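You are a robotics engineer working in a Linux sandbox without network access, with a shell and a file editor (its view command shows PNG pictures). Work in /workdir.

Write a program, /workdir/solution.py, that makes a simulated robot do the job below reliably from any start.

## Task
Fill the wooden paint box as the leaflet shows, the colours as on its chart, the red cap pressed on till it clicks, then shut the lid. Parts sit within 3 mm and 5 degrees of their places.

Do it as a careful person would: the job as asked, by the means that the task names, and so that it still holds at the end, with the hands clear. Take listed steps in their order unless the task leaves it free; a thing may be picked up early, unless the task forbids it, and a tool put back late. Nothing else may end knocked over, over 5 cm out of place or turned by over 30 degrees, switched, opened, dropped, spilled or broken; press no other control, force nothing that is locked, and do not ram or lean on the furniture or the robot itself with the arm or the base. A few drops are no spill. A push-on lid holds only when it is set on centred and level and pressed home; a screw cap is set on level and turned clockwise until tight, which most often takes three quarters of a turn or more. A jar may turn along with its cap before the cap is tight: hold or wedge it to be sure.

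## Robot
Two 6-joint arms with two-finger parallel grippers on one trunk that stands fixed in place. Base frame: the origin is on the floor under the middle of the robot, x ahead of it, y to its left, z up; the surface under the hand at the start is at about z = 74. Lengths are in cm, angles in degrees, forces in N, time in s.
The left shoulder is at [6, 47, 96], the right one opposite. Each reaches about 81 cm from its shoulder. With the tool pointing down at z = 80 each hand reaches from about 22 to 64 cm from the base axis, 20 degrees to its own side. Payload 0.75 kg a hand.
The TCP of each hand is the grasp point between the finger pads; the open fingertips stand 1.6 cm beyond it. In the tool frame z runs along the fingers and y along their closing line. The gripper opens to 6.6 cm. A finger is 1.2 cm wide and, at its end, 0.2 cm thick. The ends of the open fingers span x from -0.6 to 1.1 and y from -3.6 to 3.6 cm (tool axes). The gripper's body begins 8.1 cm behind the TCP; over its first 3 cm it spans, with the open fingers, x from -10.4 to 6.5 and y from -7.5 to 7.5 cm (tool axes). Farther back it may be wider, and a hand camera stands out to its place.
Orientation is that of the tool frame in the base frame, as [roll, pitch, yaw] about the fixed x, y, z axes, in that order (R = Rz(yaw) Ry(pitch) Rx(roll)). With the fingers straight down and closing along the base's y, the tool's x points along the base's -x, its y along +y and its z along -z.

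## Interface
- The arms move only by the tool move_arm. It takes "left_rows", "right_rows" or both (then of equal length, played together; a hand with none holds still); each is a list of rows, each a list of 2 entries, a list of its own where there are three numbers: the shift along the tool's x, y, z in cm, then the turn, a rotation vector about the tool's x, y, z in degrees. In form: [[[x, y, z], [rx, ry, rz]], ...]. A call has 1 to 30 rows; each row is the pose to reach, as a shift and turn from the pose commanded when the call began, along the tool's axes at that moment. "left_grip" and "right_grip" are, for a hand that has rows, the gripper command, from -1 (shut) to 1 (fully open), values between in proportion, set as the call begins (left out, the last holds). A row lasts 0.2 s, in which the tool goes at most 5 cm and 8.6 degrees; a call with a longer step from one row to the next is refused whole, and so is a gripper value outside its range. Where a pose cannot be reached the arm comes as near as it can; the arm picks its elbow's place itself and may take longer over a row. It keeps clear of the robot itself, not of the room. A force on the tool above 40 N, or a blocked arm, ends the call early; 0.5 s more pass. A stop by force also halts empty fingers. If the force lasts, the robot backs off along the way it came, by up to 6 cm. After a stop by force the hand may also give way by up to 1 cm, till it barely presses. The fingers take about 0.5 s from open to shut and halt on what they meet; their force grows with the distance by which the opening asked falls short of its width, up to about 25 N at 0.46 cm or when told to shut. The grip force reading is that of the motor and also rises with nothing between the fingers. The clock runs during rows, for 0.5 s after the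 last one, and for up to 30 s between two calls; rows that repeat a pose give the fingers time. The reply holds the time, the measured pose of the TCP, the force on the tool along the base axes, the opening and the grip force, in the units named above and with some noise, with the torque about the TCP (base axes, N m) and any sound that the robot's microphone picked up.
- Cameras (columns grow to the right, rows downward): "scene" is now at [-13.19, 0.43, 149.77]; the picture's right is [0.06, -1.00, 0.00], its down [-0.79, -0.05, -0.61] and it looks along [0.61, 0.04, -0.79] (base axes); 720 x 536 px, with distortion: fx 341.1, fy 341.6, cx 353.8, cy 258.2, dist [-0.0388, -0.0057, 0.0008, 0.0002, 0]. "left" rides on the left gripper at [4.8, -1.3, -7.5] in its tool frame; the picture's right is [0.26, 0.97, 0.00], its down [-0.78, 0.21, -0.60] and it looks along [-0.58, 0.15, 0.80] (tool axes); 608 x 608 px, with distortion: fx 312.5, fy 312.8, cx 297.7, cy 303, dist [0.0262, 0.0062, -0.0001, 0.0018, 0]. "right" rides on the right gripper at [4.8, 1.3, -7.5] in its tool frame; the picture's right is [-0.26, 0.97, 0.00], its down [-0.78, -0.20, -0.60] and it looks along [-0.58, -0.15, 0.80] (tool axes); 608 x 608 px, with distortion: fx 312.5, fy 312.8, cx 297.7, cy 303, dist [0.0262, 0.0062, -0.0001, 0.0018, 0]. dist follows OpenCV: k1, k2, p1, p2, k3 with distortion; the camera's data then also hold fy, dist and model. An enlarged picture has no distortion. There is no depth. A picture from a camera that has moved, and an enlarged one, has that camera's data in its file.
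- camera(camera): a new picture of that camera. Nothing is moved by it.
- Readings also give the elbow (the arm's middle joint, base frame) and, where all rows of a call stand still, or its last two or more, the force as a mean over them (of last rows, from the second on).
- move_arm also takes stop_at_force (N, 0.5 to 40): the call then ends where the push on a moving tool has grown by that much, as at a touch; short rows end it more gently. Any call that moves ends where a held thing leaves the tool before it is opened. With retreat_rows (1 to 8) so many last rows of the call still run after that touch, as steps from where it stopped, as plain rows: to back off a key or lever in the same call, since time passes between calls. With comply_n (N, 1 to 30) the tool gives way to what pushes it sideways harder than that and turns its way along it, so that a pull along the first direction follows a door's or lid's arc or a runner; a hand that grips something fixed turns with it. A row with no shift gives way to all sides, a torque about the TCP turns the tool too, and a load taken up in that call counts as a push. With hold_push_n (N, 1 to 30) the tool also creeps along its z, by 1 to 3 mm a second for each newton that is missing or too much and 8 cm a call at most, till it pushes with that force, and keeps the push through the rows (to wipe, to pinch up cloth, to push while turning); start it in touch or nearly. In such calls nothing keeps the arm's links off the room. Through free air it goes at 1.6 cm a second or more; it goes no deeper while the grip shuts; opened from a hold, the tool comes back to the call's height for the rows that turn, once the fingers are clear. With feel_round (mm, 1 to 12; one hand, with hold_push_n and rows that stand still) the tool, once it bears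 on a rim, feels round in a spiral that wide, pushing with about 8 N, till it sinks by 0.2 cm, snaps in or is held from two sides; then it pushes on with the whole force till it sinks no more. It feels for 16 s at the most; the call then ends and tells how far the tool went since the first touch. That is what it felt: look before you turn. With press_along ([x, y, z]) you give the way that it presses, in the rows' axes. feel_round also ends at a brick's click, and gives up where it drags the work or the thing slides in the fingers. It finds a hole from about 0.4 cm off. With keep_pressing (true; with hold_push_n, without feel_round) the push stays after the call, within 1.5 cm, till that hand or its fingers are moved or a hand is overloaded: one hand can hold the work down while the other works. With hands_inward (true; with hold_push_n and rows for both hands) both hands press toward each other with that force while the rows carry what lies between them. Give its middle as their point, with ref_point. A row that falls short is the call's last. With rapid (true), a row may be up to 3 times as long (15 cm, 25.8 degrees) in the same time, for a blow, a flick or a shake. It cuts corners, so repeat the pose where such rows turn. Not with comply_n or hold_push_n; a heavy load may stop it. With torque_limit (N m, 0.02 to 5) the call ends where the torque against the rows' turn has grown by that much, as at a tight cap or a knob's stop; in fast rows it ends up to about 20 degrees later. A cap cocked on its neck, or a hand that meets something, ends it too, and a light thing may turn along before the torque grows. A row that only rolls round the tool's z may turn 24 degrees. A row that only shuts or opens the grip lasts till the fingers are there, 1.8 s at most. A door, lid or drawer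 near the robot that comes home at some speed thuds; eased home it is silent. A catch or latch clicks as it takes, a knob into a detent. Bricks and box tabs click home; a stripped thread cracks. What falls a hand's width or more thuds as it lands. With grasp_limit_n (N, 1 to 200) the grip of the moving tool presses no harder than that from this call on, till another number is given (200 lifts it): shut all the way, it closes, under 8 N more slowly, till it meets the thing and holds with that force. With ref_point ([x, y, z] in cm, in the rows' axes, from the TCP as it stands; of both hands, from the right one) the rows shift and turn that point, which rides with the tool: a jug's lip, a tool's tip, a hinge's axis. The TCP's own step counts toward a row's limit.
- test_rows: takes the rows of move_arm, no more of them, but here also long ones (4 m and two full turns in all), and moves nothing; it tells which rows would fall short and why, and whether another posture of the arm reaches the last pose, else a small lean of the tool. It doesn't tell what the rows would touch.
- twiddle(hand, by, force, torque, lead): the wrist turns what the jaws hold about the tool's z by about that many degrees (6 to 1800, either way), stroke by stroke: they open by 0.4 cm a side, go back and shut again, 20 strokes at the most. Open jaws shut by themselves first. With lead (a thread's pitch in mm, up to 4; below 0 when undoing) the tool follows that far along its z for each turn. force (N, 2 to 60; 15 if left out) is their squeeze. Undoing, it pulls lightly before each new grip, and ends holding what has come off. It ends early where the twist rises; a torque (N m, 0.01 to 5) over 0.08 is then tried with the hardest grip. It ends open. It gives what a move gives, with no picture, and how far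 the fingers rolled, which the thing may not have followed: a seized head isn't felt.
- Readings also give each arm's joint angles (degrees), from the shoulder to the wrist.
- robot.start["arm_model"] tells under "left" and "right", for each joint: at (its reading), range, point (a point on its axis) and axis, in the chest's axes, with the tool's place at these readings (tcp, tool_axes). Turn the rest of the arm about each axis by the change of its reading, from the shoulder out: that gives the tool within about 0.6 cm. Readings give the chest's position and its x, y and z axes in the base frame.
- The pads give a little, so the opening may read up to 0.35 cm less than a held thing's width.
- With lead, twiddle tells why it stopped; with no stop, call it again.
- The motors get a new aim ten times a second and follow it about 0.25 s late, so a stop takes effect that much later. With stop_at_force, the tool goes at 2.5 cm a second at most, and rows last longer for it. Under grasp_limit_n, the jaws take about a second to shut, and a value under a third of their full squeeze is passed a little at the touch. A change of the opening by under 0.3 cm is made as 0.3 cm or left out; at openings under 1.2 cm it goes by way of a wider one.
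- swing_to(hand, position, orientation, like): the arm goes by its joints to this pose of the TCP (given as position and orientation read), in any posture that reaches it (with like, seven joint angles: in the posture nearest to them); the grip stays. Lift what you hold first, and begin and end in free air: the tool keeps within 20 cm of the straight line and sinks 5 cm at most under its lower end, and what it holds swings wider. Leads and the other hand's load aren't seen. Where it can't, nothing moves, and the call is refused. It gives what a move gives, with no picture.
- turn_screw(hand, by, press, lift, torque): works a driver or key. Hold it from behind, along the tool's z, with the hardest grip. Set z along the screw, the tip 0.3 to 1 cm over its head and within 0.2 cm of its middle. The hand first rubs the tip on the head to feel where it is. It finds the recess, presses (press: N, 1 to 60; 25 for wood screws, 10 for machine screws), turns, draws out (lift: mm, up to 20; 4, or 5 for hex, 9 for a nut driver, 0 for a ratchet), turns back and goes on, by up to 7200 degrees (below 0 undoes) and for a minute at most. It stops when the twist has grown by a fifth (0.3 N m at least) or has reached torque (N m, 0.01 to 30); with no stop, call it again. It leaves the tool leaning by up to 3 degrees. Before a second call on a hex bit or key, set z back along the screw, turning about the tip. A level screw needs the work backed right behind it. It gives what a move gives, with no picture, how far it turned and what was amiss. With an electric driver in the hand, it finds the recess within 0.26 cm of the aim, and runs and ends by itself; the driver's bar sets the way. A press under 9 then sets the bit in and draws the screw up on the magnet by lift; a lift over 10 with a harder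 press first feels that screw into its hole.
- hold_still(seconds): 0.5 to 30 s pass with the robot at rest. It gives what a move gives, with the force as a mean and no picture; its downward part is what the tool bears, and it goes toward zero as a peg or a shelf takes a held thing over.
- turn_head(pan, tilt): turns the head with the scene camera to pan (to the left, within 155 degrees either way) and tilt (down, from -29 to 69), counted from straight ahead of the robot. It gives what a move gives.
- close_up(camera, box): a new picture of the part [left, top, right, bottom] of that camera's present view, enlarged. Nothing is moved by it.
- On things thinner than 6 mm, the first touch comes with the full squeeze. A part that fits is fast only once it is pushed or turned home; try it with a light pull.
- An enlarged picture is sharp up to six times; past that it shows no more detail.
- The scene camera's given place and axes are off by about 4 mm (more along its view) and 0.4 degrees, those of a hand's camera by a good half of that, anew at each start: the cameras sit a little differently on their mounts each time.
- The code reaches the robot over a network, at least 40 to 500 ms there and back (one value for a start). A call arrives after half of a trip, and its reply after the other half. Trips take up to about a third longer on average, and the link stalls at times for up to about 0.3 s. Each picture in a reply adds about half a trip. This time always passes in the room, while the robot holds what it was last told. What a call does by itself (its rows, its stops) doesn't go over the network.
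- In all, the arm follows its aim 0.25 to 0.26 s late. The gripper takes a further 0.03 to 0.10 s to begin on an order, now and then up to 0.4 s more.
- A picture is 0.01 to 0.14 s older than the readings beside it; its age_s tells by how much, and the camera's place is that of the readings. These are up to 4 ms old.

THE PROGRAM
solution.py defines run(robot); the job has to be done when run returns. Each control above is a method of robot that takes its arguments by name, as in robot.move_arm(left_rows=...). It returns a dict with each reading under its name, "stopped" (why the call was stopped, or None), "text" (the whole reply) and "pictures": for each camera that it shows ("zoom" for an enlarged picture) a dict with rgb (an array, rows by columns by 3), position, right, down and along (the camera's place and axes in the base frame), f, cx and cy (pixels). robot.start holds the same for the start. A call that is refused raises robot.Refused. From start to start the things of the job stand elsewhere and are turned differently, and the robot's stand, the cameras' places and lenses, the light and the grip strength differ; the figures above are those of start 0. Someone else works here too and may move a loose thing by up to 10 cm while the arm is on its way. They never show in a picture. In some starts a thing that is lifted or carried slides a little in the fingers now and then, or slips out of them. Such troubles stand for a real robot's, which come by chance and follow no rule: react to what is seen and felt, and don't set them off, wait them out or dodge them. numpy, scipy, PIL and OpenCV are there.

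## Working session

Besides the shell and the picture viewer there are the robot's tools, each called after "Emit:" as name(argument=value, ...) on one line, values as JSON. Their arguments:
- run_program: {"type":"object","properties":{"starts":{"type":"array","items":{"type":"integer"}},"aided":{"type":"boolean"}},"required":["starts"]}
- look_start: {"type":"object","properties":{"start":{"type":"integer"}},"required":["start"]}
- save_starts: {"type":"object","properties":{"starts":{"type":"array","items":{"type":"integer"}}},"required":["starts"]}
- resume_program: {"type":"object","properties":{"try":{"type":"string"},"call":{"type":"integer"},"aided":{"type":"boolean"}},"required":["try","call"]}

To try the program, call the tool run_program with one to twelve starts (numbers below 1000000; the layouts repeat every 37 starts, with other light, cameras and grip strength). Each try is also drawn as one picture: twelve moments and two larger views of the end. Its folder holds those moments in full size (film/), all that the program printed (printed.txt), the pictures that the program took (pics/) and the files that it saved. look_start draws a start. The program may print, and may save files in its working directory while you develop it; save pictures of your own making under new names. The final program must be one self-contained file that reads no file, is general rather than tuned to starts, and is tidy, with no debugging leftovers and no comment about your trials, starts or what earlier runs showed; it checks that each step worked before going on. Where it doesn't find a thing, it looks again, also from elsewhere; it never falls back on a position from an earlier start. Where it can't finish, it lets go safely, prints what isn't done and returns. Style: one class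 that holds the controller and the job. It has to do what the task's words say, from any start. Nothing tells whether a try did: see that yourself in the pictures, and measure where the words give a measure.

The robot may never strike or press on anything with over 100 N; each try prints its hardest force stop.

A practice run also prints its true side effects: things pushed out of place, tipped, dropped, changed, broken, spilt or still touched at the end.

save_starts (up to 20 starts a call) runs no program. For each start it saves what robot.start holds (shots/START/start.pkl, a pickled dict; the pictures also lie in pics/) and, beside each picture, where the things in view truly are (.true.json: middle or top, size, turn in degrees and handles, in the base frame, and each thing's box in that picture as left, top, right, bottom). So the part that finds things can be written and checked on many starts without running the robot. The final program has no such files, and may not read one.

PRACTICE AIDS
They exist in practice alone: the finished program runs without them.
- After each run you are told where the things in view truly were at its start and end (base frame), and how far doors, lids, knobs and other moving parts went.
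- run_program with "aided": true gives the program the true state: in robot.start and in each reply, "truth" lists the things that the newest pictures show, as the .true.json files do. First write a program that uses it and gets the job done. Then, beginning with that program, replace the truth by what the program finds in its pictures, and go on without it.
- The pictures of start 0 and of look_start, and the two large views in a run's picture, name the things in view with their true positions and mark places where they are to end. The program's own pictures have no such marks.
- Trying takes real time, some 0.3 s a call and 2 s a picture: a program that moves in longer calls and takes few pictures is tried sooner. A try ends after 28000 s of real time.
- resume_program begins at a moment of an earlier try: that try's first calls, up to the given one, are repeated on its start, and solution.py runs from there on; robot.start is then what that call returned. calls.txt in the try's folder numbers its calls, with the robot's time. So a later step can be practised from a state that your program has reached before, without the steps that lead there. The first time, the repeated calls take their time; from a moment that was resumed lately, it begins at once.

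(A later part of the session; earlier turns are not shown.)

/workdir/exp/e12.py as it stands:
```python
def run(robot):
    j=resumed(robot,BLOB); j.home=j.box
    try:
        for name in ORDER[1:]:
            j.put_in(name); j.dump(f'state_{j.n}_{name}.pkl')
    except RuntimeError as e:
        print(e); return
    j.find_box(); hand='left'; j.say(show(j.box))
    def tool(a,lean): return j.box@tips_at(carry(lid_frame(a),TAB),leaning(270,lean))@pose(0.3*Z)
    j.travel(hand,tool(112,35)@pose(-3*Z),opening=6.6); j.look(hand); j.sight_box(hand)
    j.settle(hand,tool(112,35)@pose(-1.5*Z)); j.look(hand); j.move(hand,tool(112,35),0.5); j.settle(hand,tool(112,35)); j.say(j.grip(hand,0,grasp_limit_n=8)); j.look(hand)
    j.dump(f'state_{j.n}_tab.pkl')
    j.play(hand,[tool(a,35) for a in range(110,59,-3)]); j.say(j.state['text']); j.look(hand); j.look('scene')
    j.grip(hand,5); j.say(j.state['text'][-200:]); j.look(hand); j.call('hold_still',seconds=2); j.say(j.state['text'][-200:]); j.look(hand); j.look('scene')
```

View /workdir/view/a.png

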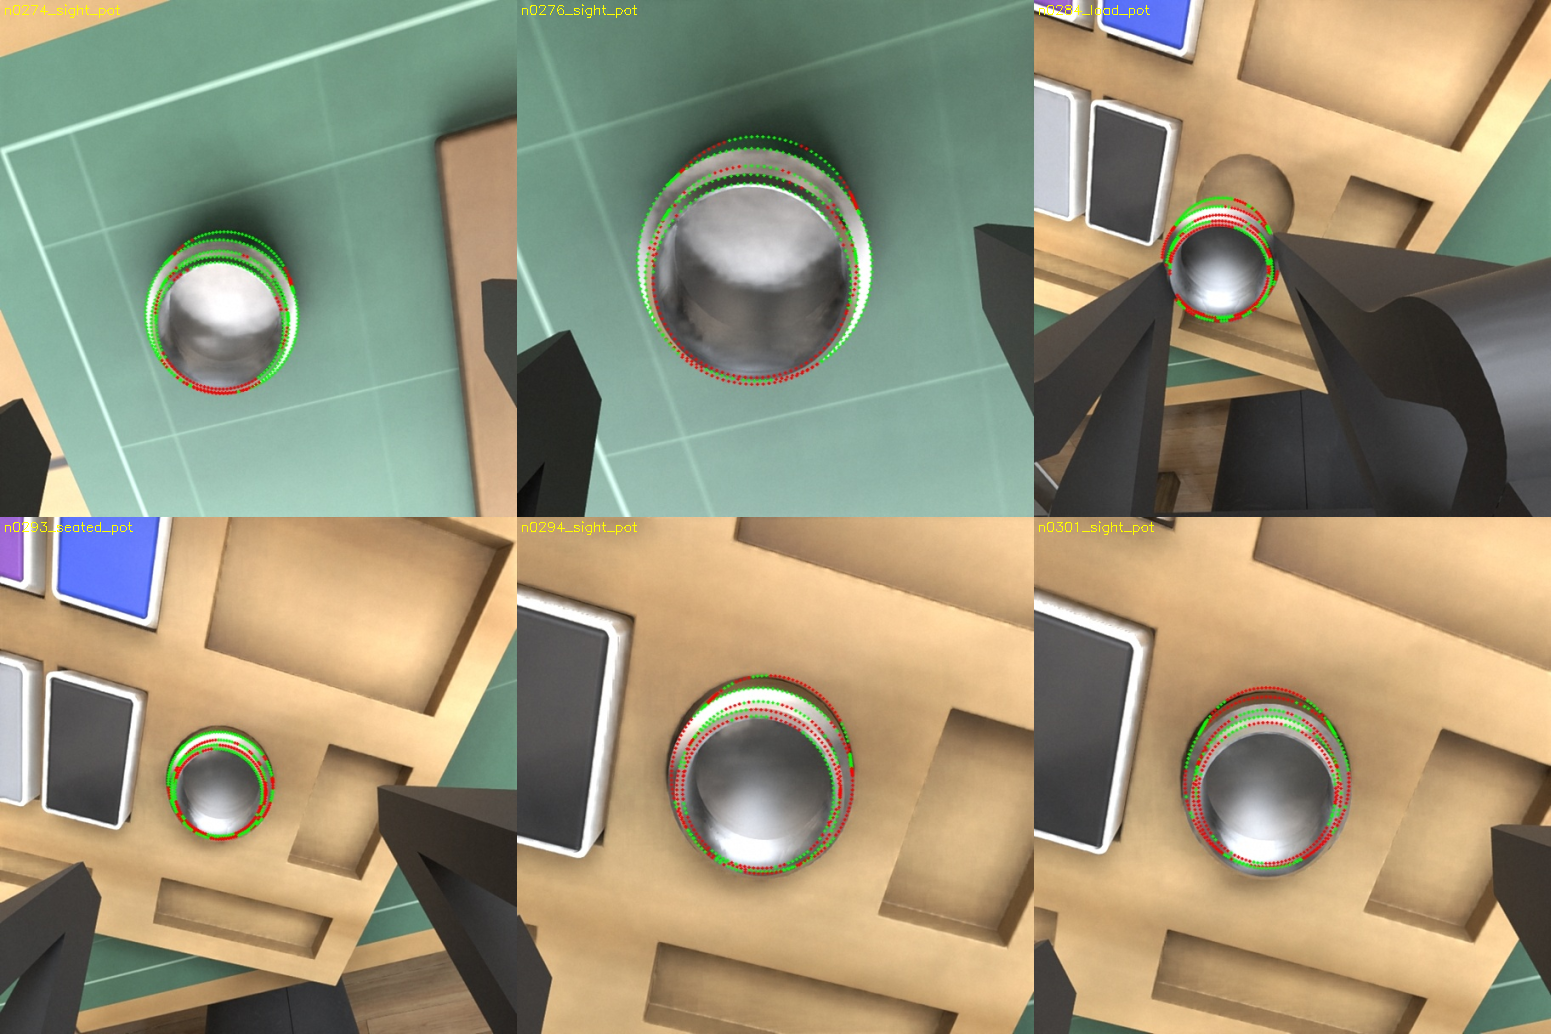

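```bash
cd /workdir; wc -l src/* exp/common.py exp/e12.py; cat src/00_head.py src/10_geom.py
```

```text
   47 src/00_head.py
  186 src/10_geom.py
  259 src/20_fit.py
   97 src/30_models.py
  159 src/40_parts.py
  722 src/60_job.py
   44 exp/common.py
   14 exp/e12.py
 1528 total
"""Fills the wooden paint box as its leaflet shows, and shuts the lid.

Lengths are in cm and angles in degrees. A pose is a 4 x 4 matrix. The box's frame lies in the
middle of its deck, x to the right as seen from the front, y toward the hinge. A part's frame lies
in the middle of its underside, with the axes that the box has once the part is in its pocket.
"""
from itertools import product
from types import SimpleNamespace as Record

import cv2
import numpy as np
from scipy.optimize import least_squares, linear_sum_assignment
from scipy.spatial.transform import Rotation

X, Y, Z = np.eye(3)

# The arms.
SHOULDER = {'left': np.array([6., 47., 96.]), 'right': np.array([6., -47., 96.])}
SENSE = {'left': -1, 'right': 1}
UPPER_ARM, ELBOW_OFFSET, FOREARM, HAND = 30.0, 5.96, 30.0, 19.97
JOINT_RANGE = np.array([[-120, 120], [-100, 69], [22, 172], [-120, 120], [12, 122], [-170, 170]])
STIFFNESS = np.array([4300, 26500, 22700, 1000, 3700, 1000])
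FULL_OPENING = 6.6
TIP = np.array([0.25, 0, 1.6])
HANDS = ('left', 'right')
ERROR_SPREAD = np.repeat([1.5, 1, 1, 4, 4, 5, 0.7, 0.4, 0.15, 0.3], [1, 1, 1, 1, 1, 1, 3, 3, 3, 3])
PLINTH_FRONT, PLINTH_TOP = 17.4, 83.4
EASY_REACH = 58.0

# The box.
TABLE = 74.0
BENCH_MIDDLE = np.array([45., 0., TABLE])
BOX_LENGTH, BOX_WIDTH, BOX_HEIGHT = 27.0, 15.0, 1.7
DECK = TABLE + BOX_HEIGHT
POCKET_DEPTH, NECK_HEIGHT, ENTRY_RISE = 0.8, 0.6, 0.4
LID_OPEN, LID_DEPTH = 112.0, 2.5
TAB, TAB_WIDTH = (0, -15.8, 1.1), 3.2
COLOURS = ['yellow', 'orange', 'red', 'pink', 'purple', 'blue',
           'teal', 'green', 'beige', 'brown', 'grey', 'black']
ORDER = COLOURS + ['pot', 'pad', 'dish', 'cap', 'vial', 'brush']
POCKETS = {name: (-11.3 + 2.9 * (i % 6), 4.35 - 5.3 * (i // 6), 2.5, 3.9)
           for i, name in enumerate(COLOURS)}
POCKETS.update(dish=(9.1, 4.35, 6.7, 3.9), pad=(11.2, -0.95, 2.7, 3.9), pot=(7.0, -0.95, 3.3, 3.3),
               vial=(9.0, -5.55, 6.4, 1.95), brush=(-4.5, -5.55, 15.8, 1.35))
FINGER_RECESS = (-4.5, -5.55, 3.6, 3.1)


def turn(axis, degrees=1.0):
    """Rotation matrix about an axis whose length scales the angle."""
    return cv2.Rodrigues(np.radians(np.asarray(axis, float) * degrees))[0]


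def rotvec(R):
    return Rotation.from_matrix(R[:3, :3]).as_rotvec(degrees=True)


def pose(p=(0, 0, 0), R=np.eye(3)):
    T = np.eye(4)
    T[:3, :3], T[:3, 3] = R[:3, :3], p
    return T


def flat(x, y, z, yaw=0.0):
    return pose((x, y, z), turn(Z, yaw))


def inv(T):
    return pose(-T[:3, :3].T @ T[:3, 3], T[:3, :3].T)


def carry(T, points):
    return np.asarray(points, float) @ T[:3, :3].T + T[:3, 3]


def yaw_of(T):
    return np.degrees(np.arctan2(T[1, 0] - T[0, 1], T[0, 0] + T[1, 1]))


def tilt_of(T):
    return np.degrees(np.arccos(np.clip(T[2, 2], -1, 1)))


def wrap(degrees, period=360.0):
    return (degrees + period / 2) % period - period / 2


def norm(v):
    return np.linalg.norm(v, axis=-1)


def unit(v):
    return v / np.maximum(norm(v), 1e-9)[..., None]


def blend(A, B, share):
    """The pose that lies this share of the way from A to B."""
    return pose(A[:3, 3] + share * (B[:3, 3] - A[:3, 3]),
                A[:3, :3] @ turn(rotvec(inv(A) @ B), share))


def leaning(azimuth, lean):
    """Tool axes: fingers down, the wrist leaning toward the azimuth with the camera under it."""
    return turn(Z, azimuth) @ turn(X, 180) @ turn(Y, -lean)


def raised(T, height):
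    return flat(0, 0, height) @ T


def about(point, R):
    """The turn R about a point."""
    return pose(point - R @ np.asarray(point, float), R)


def between(A, B, step=3.0, degrees=6.0):
    """Evenly spaced poses that lead from A to B."""
    count = int(max(norm(B[:3, 3] - A[:3, 3]) / step, norm(rotvec(inv(A) @ B)) / degrees)) + 1
    return [blend(A, B, i / count) for i in range(1, count)] + [B]


def sweep(A, B, via, spin):
    """Poses from A to B that turn about the vertical, by spin more than they must, and pass a spot."""
    R = B[:3, :3] @ A[:3, :3].T
    yaw = yaw_of(R)
    rest = rotvec(turn(Z, -yaw) @ R)
    a, b = A[:3, 3], B[:3, 3]
    bend = 0 * Z if via is None else np.r_[via - (a + b)[:2] / 2, 0]
    count = int(max((norm(b - a) + 2.5 * norm(bend)) / 3, (abs(yaw + spin) + norm(rest)) / 6.5)) + 1
    return [pose(a + s * (b - a) + 4 * s * (1 - s) * bend, turn(Z, s * (yaw + spin)) @ turn(rest, s) @ A[:3, :3])
            for s in np.arange(1, count + 1) / count]


def shift_between(A, B, radius=10.0):
    """How far apart two poses put the points of a thing of this radius."""
    return norm(A[:3, 3] - B[:3, 3]) + radius * np.radians(norm(rotvec(inv(A) @ B)))


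def hull_points(size):
    """Points on the surface of a block that stands on the origin."""
    axes = [np.linspace(-length / 2, length / 2, int(length / 1.5) + 2) for length in size]
    return np.stack(np.meshgrid(*axes), -1).reshape(-1, 3) + size[2] / 2 * Z


def twisted(twist):
    """The pose that a small twist (shift, turn in radians) leads to."""
    v, w = twist[:3], twist[3:]
    return pose(v + np.cross(w, v) / 2 + np.cross(w, np.cross(w, v)) / 6, turn(np.degrees(w)))


def forward(hand, q):
    """Pose of the TCP at these six joint angles."""
    s = SENSE[hand]
    upper = turn(Z, s * q[0]) @ turn(Y, q[1])
    fore = upper @ turn(Y, q[2])
    tool = fore @ turn(Z, s * q[3]) @ turn(Y, q[4]) @ turn(Z, s * q[5])
    return pose(SHOULDER[hand] + upper @ [ELBOW_OFFSET, 0, UPPER_ARM] + FOREARM * fore[:, 2]
                + HAND * tool[:, 2], tool)


def backward(hand, T):
    """Joint angles for a pose of the TCP; beyond its reach the arm is stretched out."""
    s = SENSE[hand]
    wrist = T[:3, 3] - HAND * T[:3, 2] - SHOULDER[hand]
    upper, reach = np.hypot(UPPER_ARM, ELBOW_OFFSET), np.sqrt(wrist @ wrist)
    offset = np.degrees(np.arctan2(ELBOW_OFFSET, UPPER_ARM))
    bend, rise, slope = np.degrees(np.arccos(np.clip(
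        [(reach ** 2 - upper ** 2 - FOREARM ** 2) / (2 * upper * FOREARM),
         (reach ** 2 + upper ** 2 - FOREARM ** 2) / (2 * upper * reach), wrist[2] / reach], -1, 1)))
    azimuth = np.degrees(np.arctan2(wrist[1], wrist[0]))
    q2, q3 = slope - rise - offset, bend + offset
    M = (turn(Z, azimuth) @ turn(Y, q2 + q3)).T @ T[:3, :3]
    q4, q5, q6 = np.degrees(np.arctan2([M[1, 2], np.hypot(M[0, 2], M[1, 2]), M[2, 1]],
                                       [M[0, 2], M[2, 2], -M[2, 0]]))
    return np.array([s * azimuth, q2, q3, s * q4, q5, s * q6])


def drawn_in(hand, T):
    """The pose, drawn level toward the shoulder as far as is needed to reach it with ease."""
    wrist = T[:3, 3] - HAND * T[:3, 2] - SHOULDER[hand]
    excess = norm(wrist[:2]) - np.sqrt(EASY_REACH ** 2 - wrist[2] ** 2)
    return pose(-max(excess, 0) * unit(wrist * (1, 1, 0))) @ T


def forearm_points(hand, q):
    """Points along the underside of the forearm."""
    upper = turn(Z, SENSE[hand] * q[0]) @ turn(Y, q[1])
    along = (upper @ turn(Y, q[2]))[:, 2]
    return SHOULDER[hand] + upper @ [ELBOW_OFFSET, 0, UPPER_ARM] + np.outer(np.arange(10, 31, 2.5), along) - 3.5 * Z


def slack(q):
    """By how many degrees the joint angles lie inside their working ranges."""
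    return min((q - JOINT_RANGE[:, 0]).min(), (JOINT_RANGE[:, 1] - q).min())


def droop(q):
    """By how much the soft joints settle below their aim, and how wide their friction's band is."""
    load = 0.61 * np.sin(np.radians(q[1] + 11)) + 0.4 * np.sin(np.radians(q[1] + q[2]))
    return (np.array([0, 1.45 * load, 0.55, 0, 0, 0]),
            np.array([0.2, 0.15 + 0.6 * abs(load), 0.3, 0.15, 0.12, 0.15]))


def give(hand, q, force):
    """By how much the soft joints give when the fingertips push with a force."""
    here = carry(forward(hand, q), TIP)
    levers = np.array([carry(forward(hand, q + step), TIP) - here for step in 0.1 * np.eye(6)]) / np.radians(0.1)
    return np.degrees(levers @ force / STIFFNESS)


def true_pose(hand, errors, q):
    """Where the tool truly is at these readings, given the errors of the joints, base and hand."""
    return base_error(errors) @ forward(hand, q + errors[:6]) @ pose(errors[12:15], turn(errors[15:]))


def true_angles(hand, errors, T):
    """The joint readings at which the tool truly has this pose."""
    return backward(hand, inv(base_error(errors)) @ T @ inv(pose(errors[12:15], turn(errors[15:])))) - errors[:6]


def base_error(errors):
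    return pose(errors[6:9]) @ about(BENCH_MIDDLE, turn(errors[9:12]))


def gap(points, blocks):
    """The least distance of the points from blocks (pose, size) that stand on their poses."""
    least = np.inf
    for T, size in blocks:
        half = np.asarray(size) / 2
        out = np.abs((points - T[:3, 3]) @ T[:3, :3] - half * Z) - half
        least = min(least, (norm(np.maximum(out, 0)) + np.minimum(out.max(1), 0)).min())
    return least
```

```bash
cd /workdir; cat src/20_fit.py src/30_models.py
```

```text
def view_of(picture):
    """A picture with its lens and with the camera's pose as it is read."""
    axes = np.column_stack([picture['right'], picture['down'], picture['along']])
    return Record(image=np.asarray(picture['rgb'], np.float32),
                  pose=pose(picture['position'], Rotation.from_matrix(axes).as_matrix()),
                  focal=np.array([picture['f'], picture.get('fy', picture['f'])]),
                  centre=np.array([picture['cx'], picture['cy']]),
                  dist=np.asarray(picture.get('dist', np.zeros(5)), float))


def project(view, points):
    """Pixels of points that are given in the camera's frame."""
    depth = np.maximum(points[..., 2], 0.2)
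    x, y = np.clip(points[..., 0] / depth, -2, 2), np.clip(points[..., 1] / depth, -2, 2)
    k1, k2, p1, p2 = view.dist[:4]
    r2 = np.minimum(x * x + y * y, 3.0)
    gain = 1 + k1 * r2 + k2 * r2 * r2
    return np.stack([x * gain + 2 * p1 * x * y + p2 * (r2 + 2 * x * x),
                     y * gain + 2 * p2 * x * y + p1 * (r2 + 2 * y * y)], -1) * view.focal + view.centre


def pixels(view, points):
    """Pixels of points that are given in the base frame."""
    return project(view, carry(inv(view.pose), points))


def sample(image, uv):
    uv = np.asarray(uv, np.float32)
    return cv2.remap(image, uv[..., 0], uv[..., 1], cv2.INTER_LINEAR, borderMode=cv2.BORDER_REPLICATE)


def inside(view, uv, border=3):
    height, width = view.image.shape[:2]
    return ((uv >= border) & (uv < np.array([width, height]) - border - 1)).all(-1)


def line(a, b, lighter=(0, 0, 0), step=0.25, gap=0.15):
    """Samples along an edge: rows of place, direction and the side that looks lighter, if known."""
    a, b = np.asarray(a, float), np.asarray(b, float)
    length = norm(b - a)
    shares = np.linspace(gap, length - gap, max(2, int(length / step))) / length
    rest = np.tile(np.r_[(b - a) / length, lighter], (len(shares), 1))
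    return np.column_stack([a + shares[:, None] * (b - a), rest])


def outline(corners, z, outward=0, **spacing):
    """Edges of a level anticlockwise polygon; outward is 1 if it is lighter outside, -1 if inside."""
    corners = [np.array([x, y, z]) for x, y in corners]
    return np.vstack([line(a, b, outward * np.cross(unit(b - a), Z), **spacing)
                      for a, b in zip(corners, corners[1:] + corners[:1])])


def rectangle(x, y, length, width):
    return [(x + i * length / 2, y + j * width / 2) for i, j in ((-1, -1), (1, -1), (1, 1), (-1, 1))]


def ring(x, y, z, radius, outward=0, count=40):
    a = np.arange(count) * 2 * np.pi / count
    out = np.column_stack([np.cos(a), np.sin(a), 0 * a])
    return np.column_stack([radius * out + [x, y, z], np.cross(Z, out), outward * out])


def moved(T, edges):
    return np.column_stack([carry(T, edges[:, :3]), edges[:, 3:6] @ T[:3, :3].T, edges[:, 6:9] @ T[:3, :3].T])


def behind(points, eye, T, size, margin=0.0):
    """Which points are hidden from the eye by a block that stands on the pose T."""
    half = np.asarray(size) / 2
    a, b = carry(inv(T), eye) - half * Z, carry(inv(T), points) - half * Z
    way = np.where(np.abs(b - a) < 1e-9, 1e-9, b - a)
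    t1, t2 = (-half - margin - a) / way, (half + margin - a) / way
    near, far = np.minimum(t1, t2).max(-1), np.maximum(t1, t2).min(-1)
    return (near < far) & (near < 1) & (far > 0)


def freedom(frame, shifts, turns):
    """How far a thing may be off: shifts along and turns about a frame's axes, as twists (v, w)."""
    origin, axes = frame[:3, 3], frame[:3, :3].T
    twists = [np.r_[axis * s, 0, 0, 0] for axis, s in zip(axes, np.broadcast_to(shifts, 3)) if s]
    for axis, degrees in zip(axes, np.broadcast_to(turns, 3)):
        if degrees:
            w = axis * np.radians(degrees)
            twists.append(np.r_[np.cross(origin, w), w])
    return np.array(twists)


def edge_scan(view, T, edges, twists, reach, stride):
    """Contrast across each model edge, and how many pixels each twist moves that edge."""
    C = inv(view.pose) @ T
    points = carry(C, edges[:, :3])
    uv = project(view, points)

    def image_way(ways):
        return (project(view, points + 0.01 * ways @ C[:3, :3].T) - uv) / 0.01

    along = unit(image_way(edges[:, 3:6]))
    across = along[:, ::-1] * [1, -1]
    lighter = np.sign((image_way(edges[:, 6:9]) * across).sum(1))
    gain = np.column_stack([(image_way(t[:3] + np.cross(t[3:], edges[:, :3])) * across).sum(1)
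                            for t in twists])
    offsets = np.arange(-reach - 1, reach + 2) * stride
    spots = uv[:, None] + offsets[:, None] * across[:, None]
    image = cv2.GaussianBlur(view.image, (0, 0), 0.7 * stride)
    strip = sum(sample(image, spots + k * stride * along[:, None]) for k in (-2, -1, 0, 1, 2)) / 5
    slope = (strip[:, 2:] - strip[:, :-2]) / (strip[:, 1:-1].mean(2, keepdims=True) / 2 + 60)
    signed = slope.mean(2) * lighter[:, None]
    contrast = np.where(lighter[:, None] == 0, norm(slope) / np.sqrt(3), np.maximum(signed, -0.25 * signed))
    valid = inside(view, spots[:, 1:-1])
    if hasattr(view, 'hidden'):
        valid &= sample(view.hidden, spots[:, 1:-1]) < 0.5
    return contrast * valid, gain, valid[:, reach] & (points[:, 2] > 0.5)


def fit(view, guess, model, twists, search=True, weight=1.0):
    """Pose at which a model's edges lie on the picture's edges.

    model(eye) gives the edges that show from that place in its frame; twists, in that frame too,
    tell how far off the guess may be. The result tells the share of the edges that were met.
    """
    rng = np.random.default_rng(0)
    state = np.zeros(len(twists))
    result = Record(pose=guess, met=0.0, count=0, off=0.0, spread=np.inf)

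    def scan(reach, stride):
        T = guess @ twisted(state @ twists)
        edges = model(carry(inv(T), view.pose[:3, 3]))
        if len(edges) < 8:
            return None
        contrast, gain, shown = edge_scan(view, T, edges, twists, reach, stride)
        return (contrast[shown], gain[shown], edges[shown]) if shown.sum() >= 8 else None

    first = scan(2, 1)
    if first is None:
        return result
    span = np.percentile(norm(first[1]), 80)
    scale = 1.0
    while search and span * scale > 1.2:
        stride = max(1.0, span * scale / 10)
        found = scan(32, stride)
        if found is None:
            return result
        contrast, gain, _ = found
        keep = rng.permutation(len(gain))[:350]
        contrast, gain = contrast[keep], gain[keep] / stride
        score = (contrast / (contrast + 0.06)).astype(np.float32)
        rows = np.arange(len(gain))
        mean, root = np.zeros(len(state)), scale * np.eye(len(state))
        for blur in (2.5, 2.0, 1.5, 1.2, 1.0, 1.0):
            soft = cv2.GaussianBlur(score, (0, 0), blur, sigmaY=0.01)
            soft = np.pad(soft - soft.mean(1, keepdims=True), ((0, 0), (1, 1)))
            tries = mean + rng.standard_normal((1500, len(state))) @ root.T
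            total = soft[rows, np.clip(np.rint(tries @ gain.T).astype(int) + 33, 0, 66)].sum(1)
            best = tries[np.argsort(0.4 * ((tries + state) ** 2).sum(1) - total)[:40]]
            mean = best[:12].mean(0)
            root = np.linalg.cholesky(1.3 * np.cov(best.T).reshape(len(state), -1) + 1e-5 * np.eye(len(state)))
        state = state + mean
        scale *= 0.3
    for reach, limit in ((6, 4.0), (4, 2.5), (3, 1.6), (3, 1.3)):
        found = scan(reach, 1)
        if found is None:
            return result
        contrast, gain, edges = found
        rows, steps = np.arange(len(gain)), np.arange(1 - reach, reach)
        middle = contrast[:, 1:-1]
        peaks = middle * ((middle >= contrast[:, :-2]) & (middle > contrast[:, 2:]) & (contrast[:, :-2] > 0))
        k = (np.sqrt(peaks) * np.exp(-0.5 * (steps / limit) ** 2)).argmax(1)
        before, peak, after = contrast[rows, k], contrast[rows, k + 1], contrast[rows, k + 2]
        miss = steps[k] + np.clip(0.5 * (before - after) / np.minimum(before - 2 * peak + after, -1e-6), -1, 1)
        trust = np.clip((peaks[rows, k] - 0.015) / 0.06, 0, 1)
        change = np.zeros(len(state))
        for _ in range(5):
            rest = miss - gain @ change
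            w = weight * trust / (1 + (2.5 * rest / limit) ** 2) ** 2
            normal = gain.T @ (gain * w[:, None]) + np.eye(len(state))
            change = np.linalg.solve(normal, gain.T @ (w * miss) - state)
        state = state + change
    met = (trust > 0.15) & (np.abs(rest) < 1.0)
    return Record(pose=guess @ twisted(state @ twists), met=met.mean(), count=int(met.sum()),
                  off=np.abs(state).max(), edges=edges, hit=met, rest=rest,
                  spread=np.sqrt(np.trace(twists[:, :3].T @ np.linalg.inv(normal) @ twists[:, :3])))


def plan_view(view, area, z, scale):
    """A picture redrawn from above on a level plane: its points, its colours and what shows."""
    xs, ys = np.arange(area[0], area[1], 1 / scale), np.arange(area[2], area[3], 1 / scale)
    points = np.stack(np.broadcast_arrays(xs[:, None], ys, float(z)), -1)
    uv = pixels(view, points)
    density = view.focal[0] / norm(points.mean((0, 1)) - view.pose[:3, 3]) / scale
    shown = inside(view, uv)
    if hasattr(view, 'hidden'):
        shown &= sample(view.hidden, uv) < 0.5
    return points, sample(cv2.GaussianBlur(view.image, (0, 0), 0.3 + 0.35 * density), uv), shown


def edge_maps(image, shown):
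    """For 16 directions, how well each spot fits an edge that is lighter that way, then any edge."""
    level = np.log(image + 30)
    dx, dy = (cv2.Sobel(level, cv2.CV_32F, i, 1 - i).transpose(2, 0, 1).copy() / 4 for i in (0, 1))
    slopes = [dx * float(np.cos(a)) + dy * float(np.sin(a)) for a in np.arange(8) * np.pi / 8]
    sizes = [np.sqrt((slope * slope).sum(0)) for slope in slopes]
    signed, plain = [], []
    for k in range(16):
        across, along = sizes[k % 8], sizes[(k + 4) % 8]
        scale = shown / (across + along + 0.25)
        signed.append((np.maximum(slopes[k % 8].sum(0) * (0.58 if k < 8 else -0.58), 0) - along / 2) * scale)
        plain.append((across - along) * scale)
    return [cv2.GaussianBlur(m, (0, 0), 0.7) for m in signed + plain]


def unlike(colours, colour):
    """How far colours are from one, with little weight on brightness."""
    off = np.log(np.float32(30) + colours) - np.log(np.add(colour, 30, dtype=np.float32))
    return norm(off - 0.65 * off.mean(-1, keepdims=True))


def search(view, model, area, z, yaws, scale, count=3, marks=(), above=0.0):
    """Poses at the height z at which a model best matches the picture, the best first.

    marks are pairs of a point of the model and the colours that it may have.
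    """
    eye, level = view.pose[:3, 3], z + above
    middle = np.array([(area[0] + area[1]) / 2, (area[2] + area[3]) / 2, z])

    def shadow(points):
        return (eye + (points - eye) * ((level - eye[2]) / (points[:, 2:] - eye[2])) - middle)[:, :2] * scale

    templates = []
    for yaw in yaws:
        T = flat(*middle, yaw)
        edges = moved(T, model(carry(inv(T), eye)))
        spots = shadow(edges[:, :3])
        across = (shadow(edges[:, :3] + 0.01 * edges[:, 3:6]) - spots)[:, ::-1] * [1, -1]
        lighter = np.sign(((shadow(edges[:, :3] + 0.01 * edges[:, 6:]) - spots) * across).sum(1))
        way = np.rint(np.arctan2(across[:, 1], across[:, 0]) * 8 / np.pi) + 8 * (lighter < 0)
        rows = [np.column_stack([spots, way % 16 + 16 * (lighter == 0)])]
        rows += [np.c_[shadow(carry(T, [point])), 32 + k] for k, (point, _) in enumerate(marks)]
        templates.append(np.rint(np.vstack(rows)).astype(int))
    border = max(np.abs(t[:, :2]).max(initial=0) for t in templates) + 1
    points, image, shown = plan_view(view, np.add(area, np.array([-1, 1, -1, 1]) * border / scale), level, scale)
    maps = edge_maps(image, shown)
    for _, colours in marks:
        likely = np.exp(-(np.min([unlike(image, colour) for colour in colours], 0) / 0.4) ** 2)
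        maps.append(cv2.GaussianBlur(np.where(shown, 0.25 + 0.75 * likely, 0.5), (0, 0), 0.15 * scale))
    core = np.s_[border:-border, border:-border]
    rows, columns = shown[core].shape
    scores = np.zeros((len(yaws), rows, columns), np.float32)
    for score, template in zip(scores, templates):
        for i, j, k in template + [border, border, 0]:
            (np.add if k < 32 else np.multiply)(score, maps[k][i:i + rows, j:j + columns], out=score)
        score /= max(len(template), 20)
    best, found = scores.max(0), []
    for _ in range(count):
        i, j = np.unravel_index(best.argmax(), best.shape)
        found.append(Record(pose=flat(*points[core][i, j, :2], z, yaws[scores[:, i, j].argmax()]), score=best[i, j], view=view))
        cv2.circle(best, (int(j), int(i)), int(2 * scale), -1, -1)
    return found


def lid_frame(angle):
    """The lid's frame in the box's: on the hinge, y toward the back of the shut lid, z its top."""
    return pose((0, BOX_WIDTH / 2, 0), turn(X, -angle))


def pocket_outlines():
    """Corners of the straight-sided pockets."""
    shapes = {name: rectangle(*POCKETS[name]) for name in POCKETS if name not in ('pot', 'brush')}
    a, b, c, d = rectangle(*POCKETS['brush'])
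    e, f, g, h = rectangle(*FINGER_RECESS)
    shapes['brush'] = [a, (e[0], a[1]), e, f, (f[0], a[1]), b, c, (g[0], c[1]), g, h, (h[0], c[1]), d]
    return shapes


def deck_edges(eye, filled=(), step=0.25):
    """The edges of the box's lower half that show from the eye, but for the filled pockets' rims."""
    edges = [outline(corners, 0, 1, step=step) for name, corners in pocket_outlines().items()
             if name not in filled]
    if 'pot' not in filled:
        edges.append(ring(*POCKETS['pot'][:2], 0, POCKETS['pot'][2] / 2, 1, int(10 / step)))
    rim = outline(rectangle(0, 0, BOX_LENGTH, BOX_WIDTH), 0, -1, step=step)
    edges = np.vstack(edges + [rim[rim[:, 1] < BOX_WIDTH / 2 - 0.1]])
    lid = lid_frame(LID_OPEN) @ pose((0, -BOX_WIDTH / 2, 0))
    return edges[~behind(edges[:, :3], eye, lid, (BOX_LENGTH, BOX_WIDTH, LID_DEPTH), 0.1)]


def box_blocks(box, angle=LID_OPEN):
    """The box's lower half and its lid as blocks."""
    return [(box @ pose((0, 0, -BOX_HEIGHT)), (BOX_LENGTH, BOX_WIDTH, BOX_HEIGHT)),
            (box @ lid_frame(angle) @ pose((0, -BOX_WIDTH / 2, 0)), (BOX_LENGTH, BOX_WIDTH + 0.6, LID_DEPTH))]


def plinth():
    """The block that the arms stand on."""
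    return pose((PLINTH_FRONT - 40, 0, PLINTH_TOP - 20)), (80, 200, 20)


def finger_section(back, opening, side):
    """Corners of a finger's cross-section this far behind its tip, in the tool frame."""
    inner, outer = opening / 2 + 0.09 * back, opening / 2 + 0.14 + 0.44 * back
    low, high = TIP[0] - 0.5 - 0.35 * back, TIP[0] + 0.5 + 0.2 * back
    return np.array([[x, side * y, TIP[2] - back] for x, y in ((low, inner), (high, inner), (high, outer), (low, outer))])


def finger_edges(eye):
    """The outline of the open fingers' ends as the hand's camera sees it."""
    edges = []
    for side in (-1, 1):
        tip, root = finger_section(0, FULL_OPENING, side), finger_section(3.2, FULL_OPENING, side)
        edges += [line(tip[2], root[2], step=0.1), line(tip[0], root[0], step=0.1), line(tip[0], tip[1], step=0.05)]
    return np.vstack(edges)


def gripper_points(opening):
    """Points on the fingers and points on the gripper's body, in the tool frame."""
    sections = [finger_section(back, opening, side) for side in (-1, 1) for back in (0, 0.4, 0.8, 1.3, 2, 3, 4.5, 6.5)]
    fingers = np.vstack(sections + [(s + np.roll(s, 1, 0)) / 2 for s in sections])

    def grid(xs, ys, zs):
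        return np.stack(np.meshgrid(xs, ys, zs), -1).reshape(-1, 3)

    return fingers, np.vstack([grid([-3.3, 0, 3.3], np.linspace(-7.5, 7.5, 7), [-8.1, -11]),
                               grid([-10.4, -8, -5.5], [-2.5, 0, 2.5], [-10, -13, -15.5]),
                               grid([4, 6.5], [-2.6, 0, 2.6], [-7, -9.5]),
                               grid([-3.5, 3.5], [-3.5, 0, 3.5], [-13.5, -16, -18.5, -21, -23.5])])


def finger_shapes(tool, opening):
    """The corners of the convex pieces that the fingers are made of."""
    shapes = []
    for side in (-1, 1):
        shapes.append(np.vstack([finger_section(back, opening, side) for back in (0, 7.5)]))
        shapes.append([[x, side * (opening / 2 + y), z] for x in (-1, 2.3) for y in (1.2, 4) for z in (-3.4, -6)])
    return [carry(tool, shape) for shape in shapes]


def mask_of(view, shapes):
    """Where convex shapes hide the picture."""
    mask = np.zeros(view.image.shape[:2], np.float32)
    for points in shapes:
        hull = cv2.convexHull(pixels(view, points).astype(np.float32))
        cv2.fillConvexPoly(mask, np.rint(hull).astype(np.int32), 1.0)
    return cv2.dilate(mask, np.ones((2 * int(1 + view.focal[0] / 300) + 1,) * 2, np.uint8))


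def pinches():
    """Where the fingers can take hold of the empty box: the tips' place, the azimuths, the span."""
    sites = [((POCKETS[name][0], POCKETS[name][1]), (90, -90), 3.3) for name in COLOURS[1:5] + COLOURS[7:11]]
    sites += [((-11.575, y), (90, -90), 3.85) for y in (4.35, -0.95)]
    return sites + [((POCKETS[name][0], -5.2), (0, 180), 4.6) for name in COLOURS[6:] + ['pad']]


def tips_at(point, R):
    """The tool's pose with these axes that has its fingertips at the point."""
    return pose(point, R) @ pose(-TIP)
```

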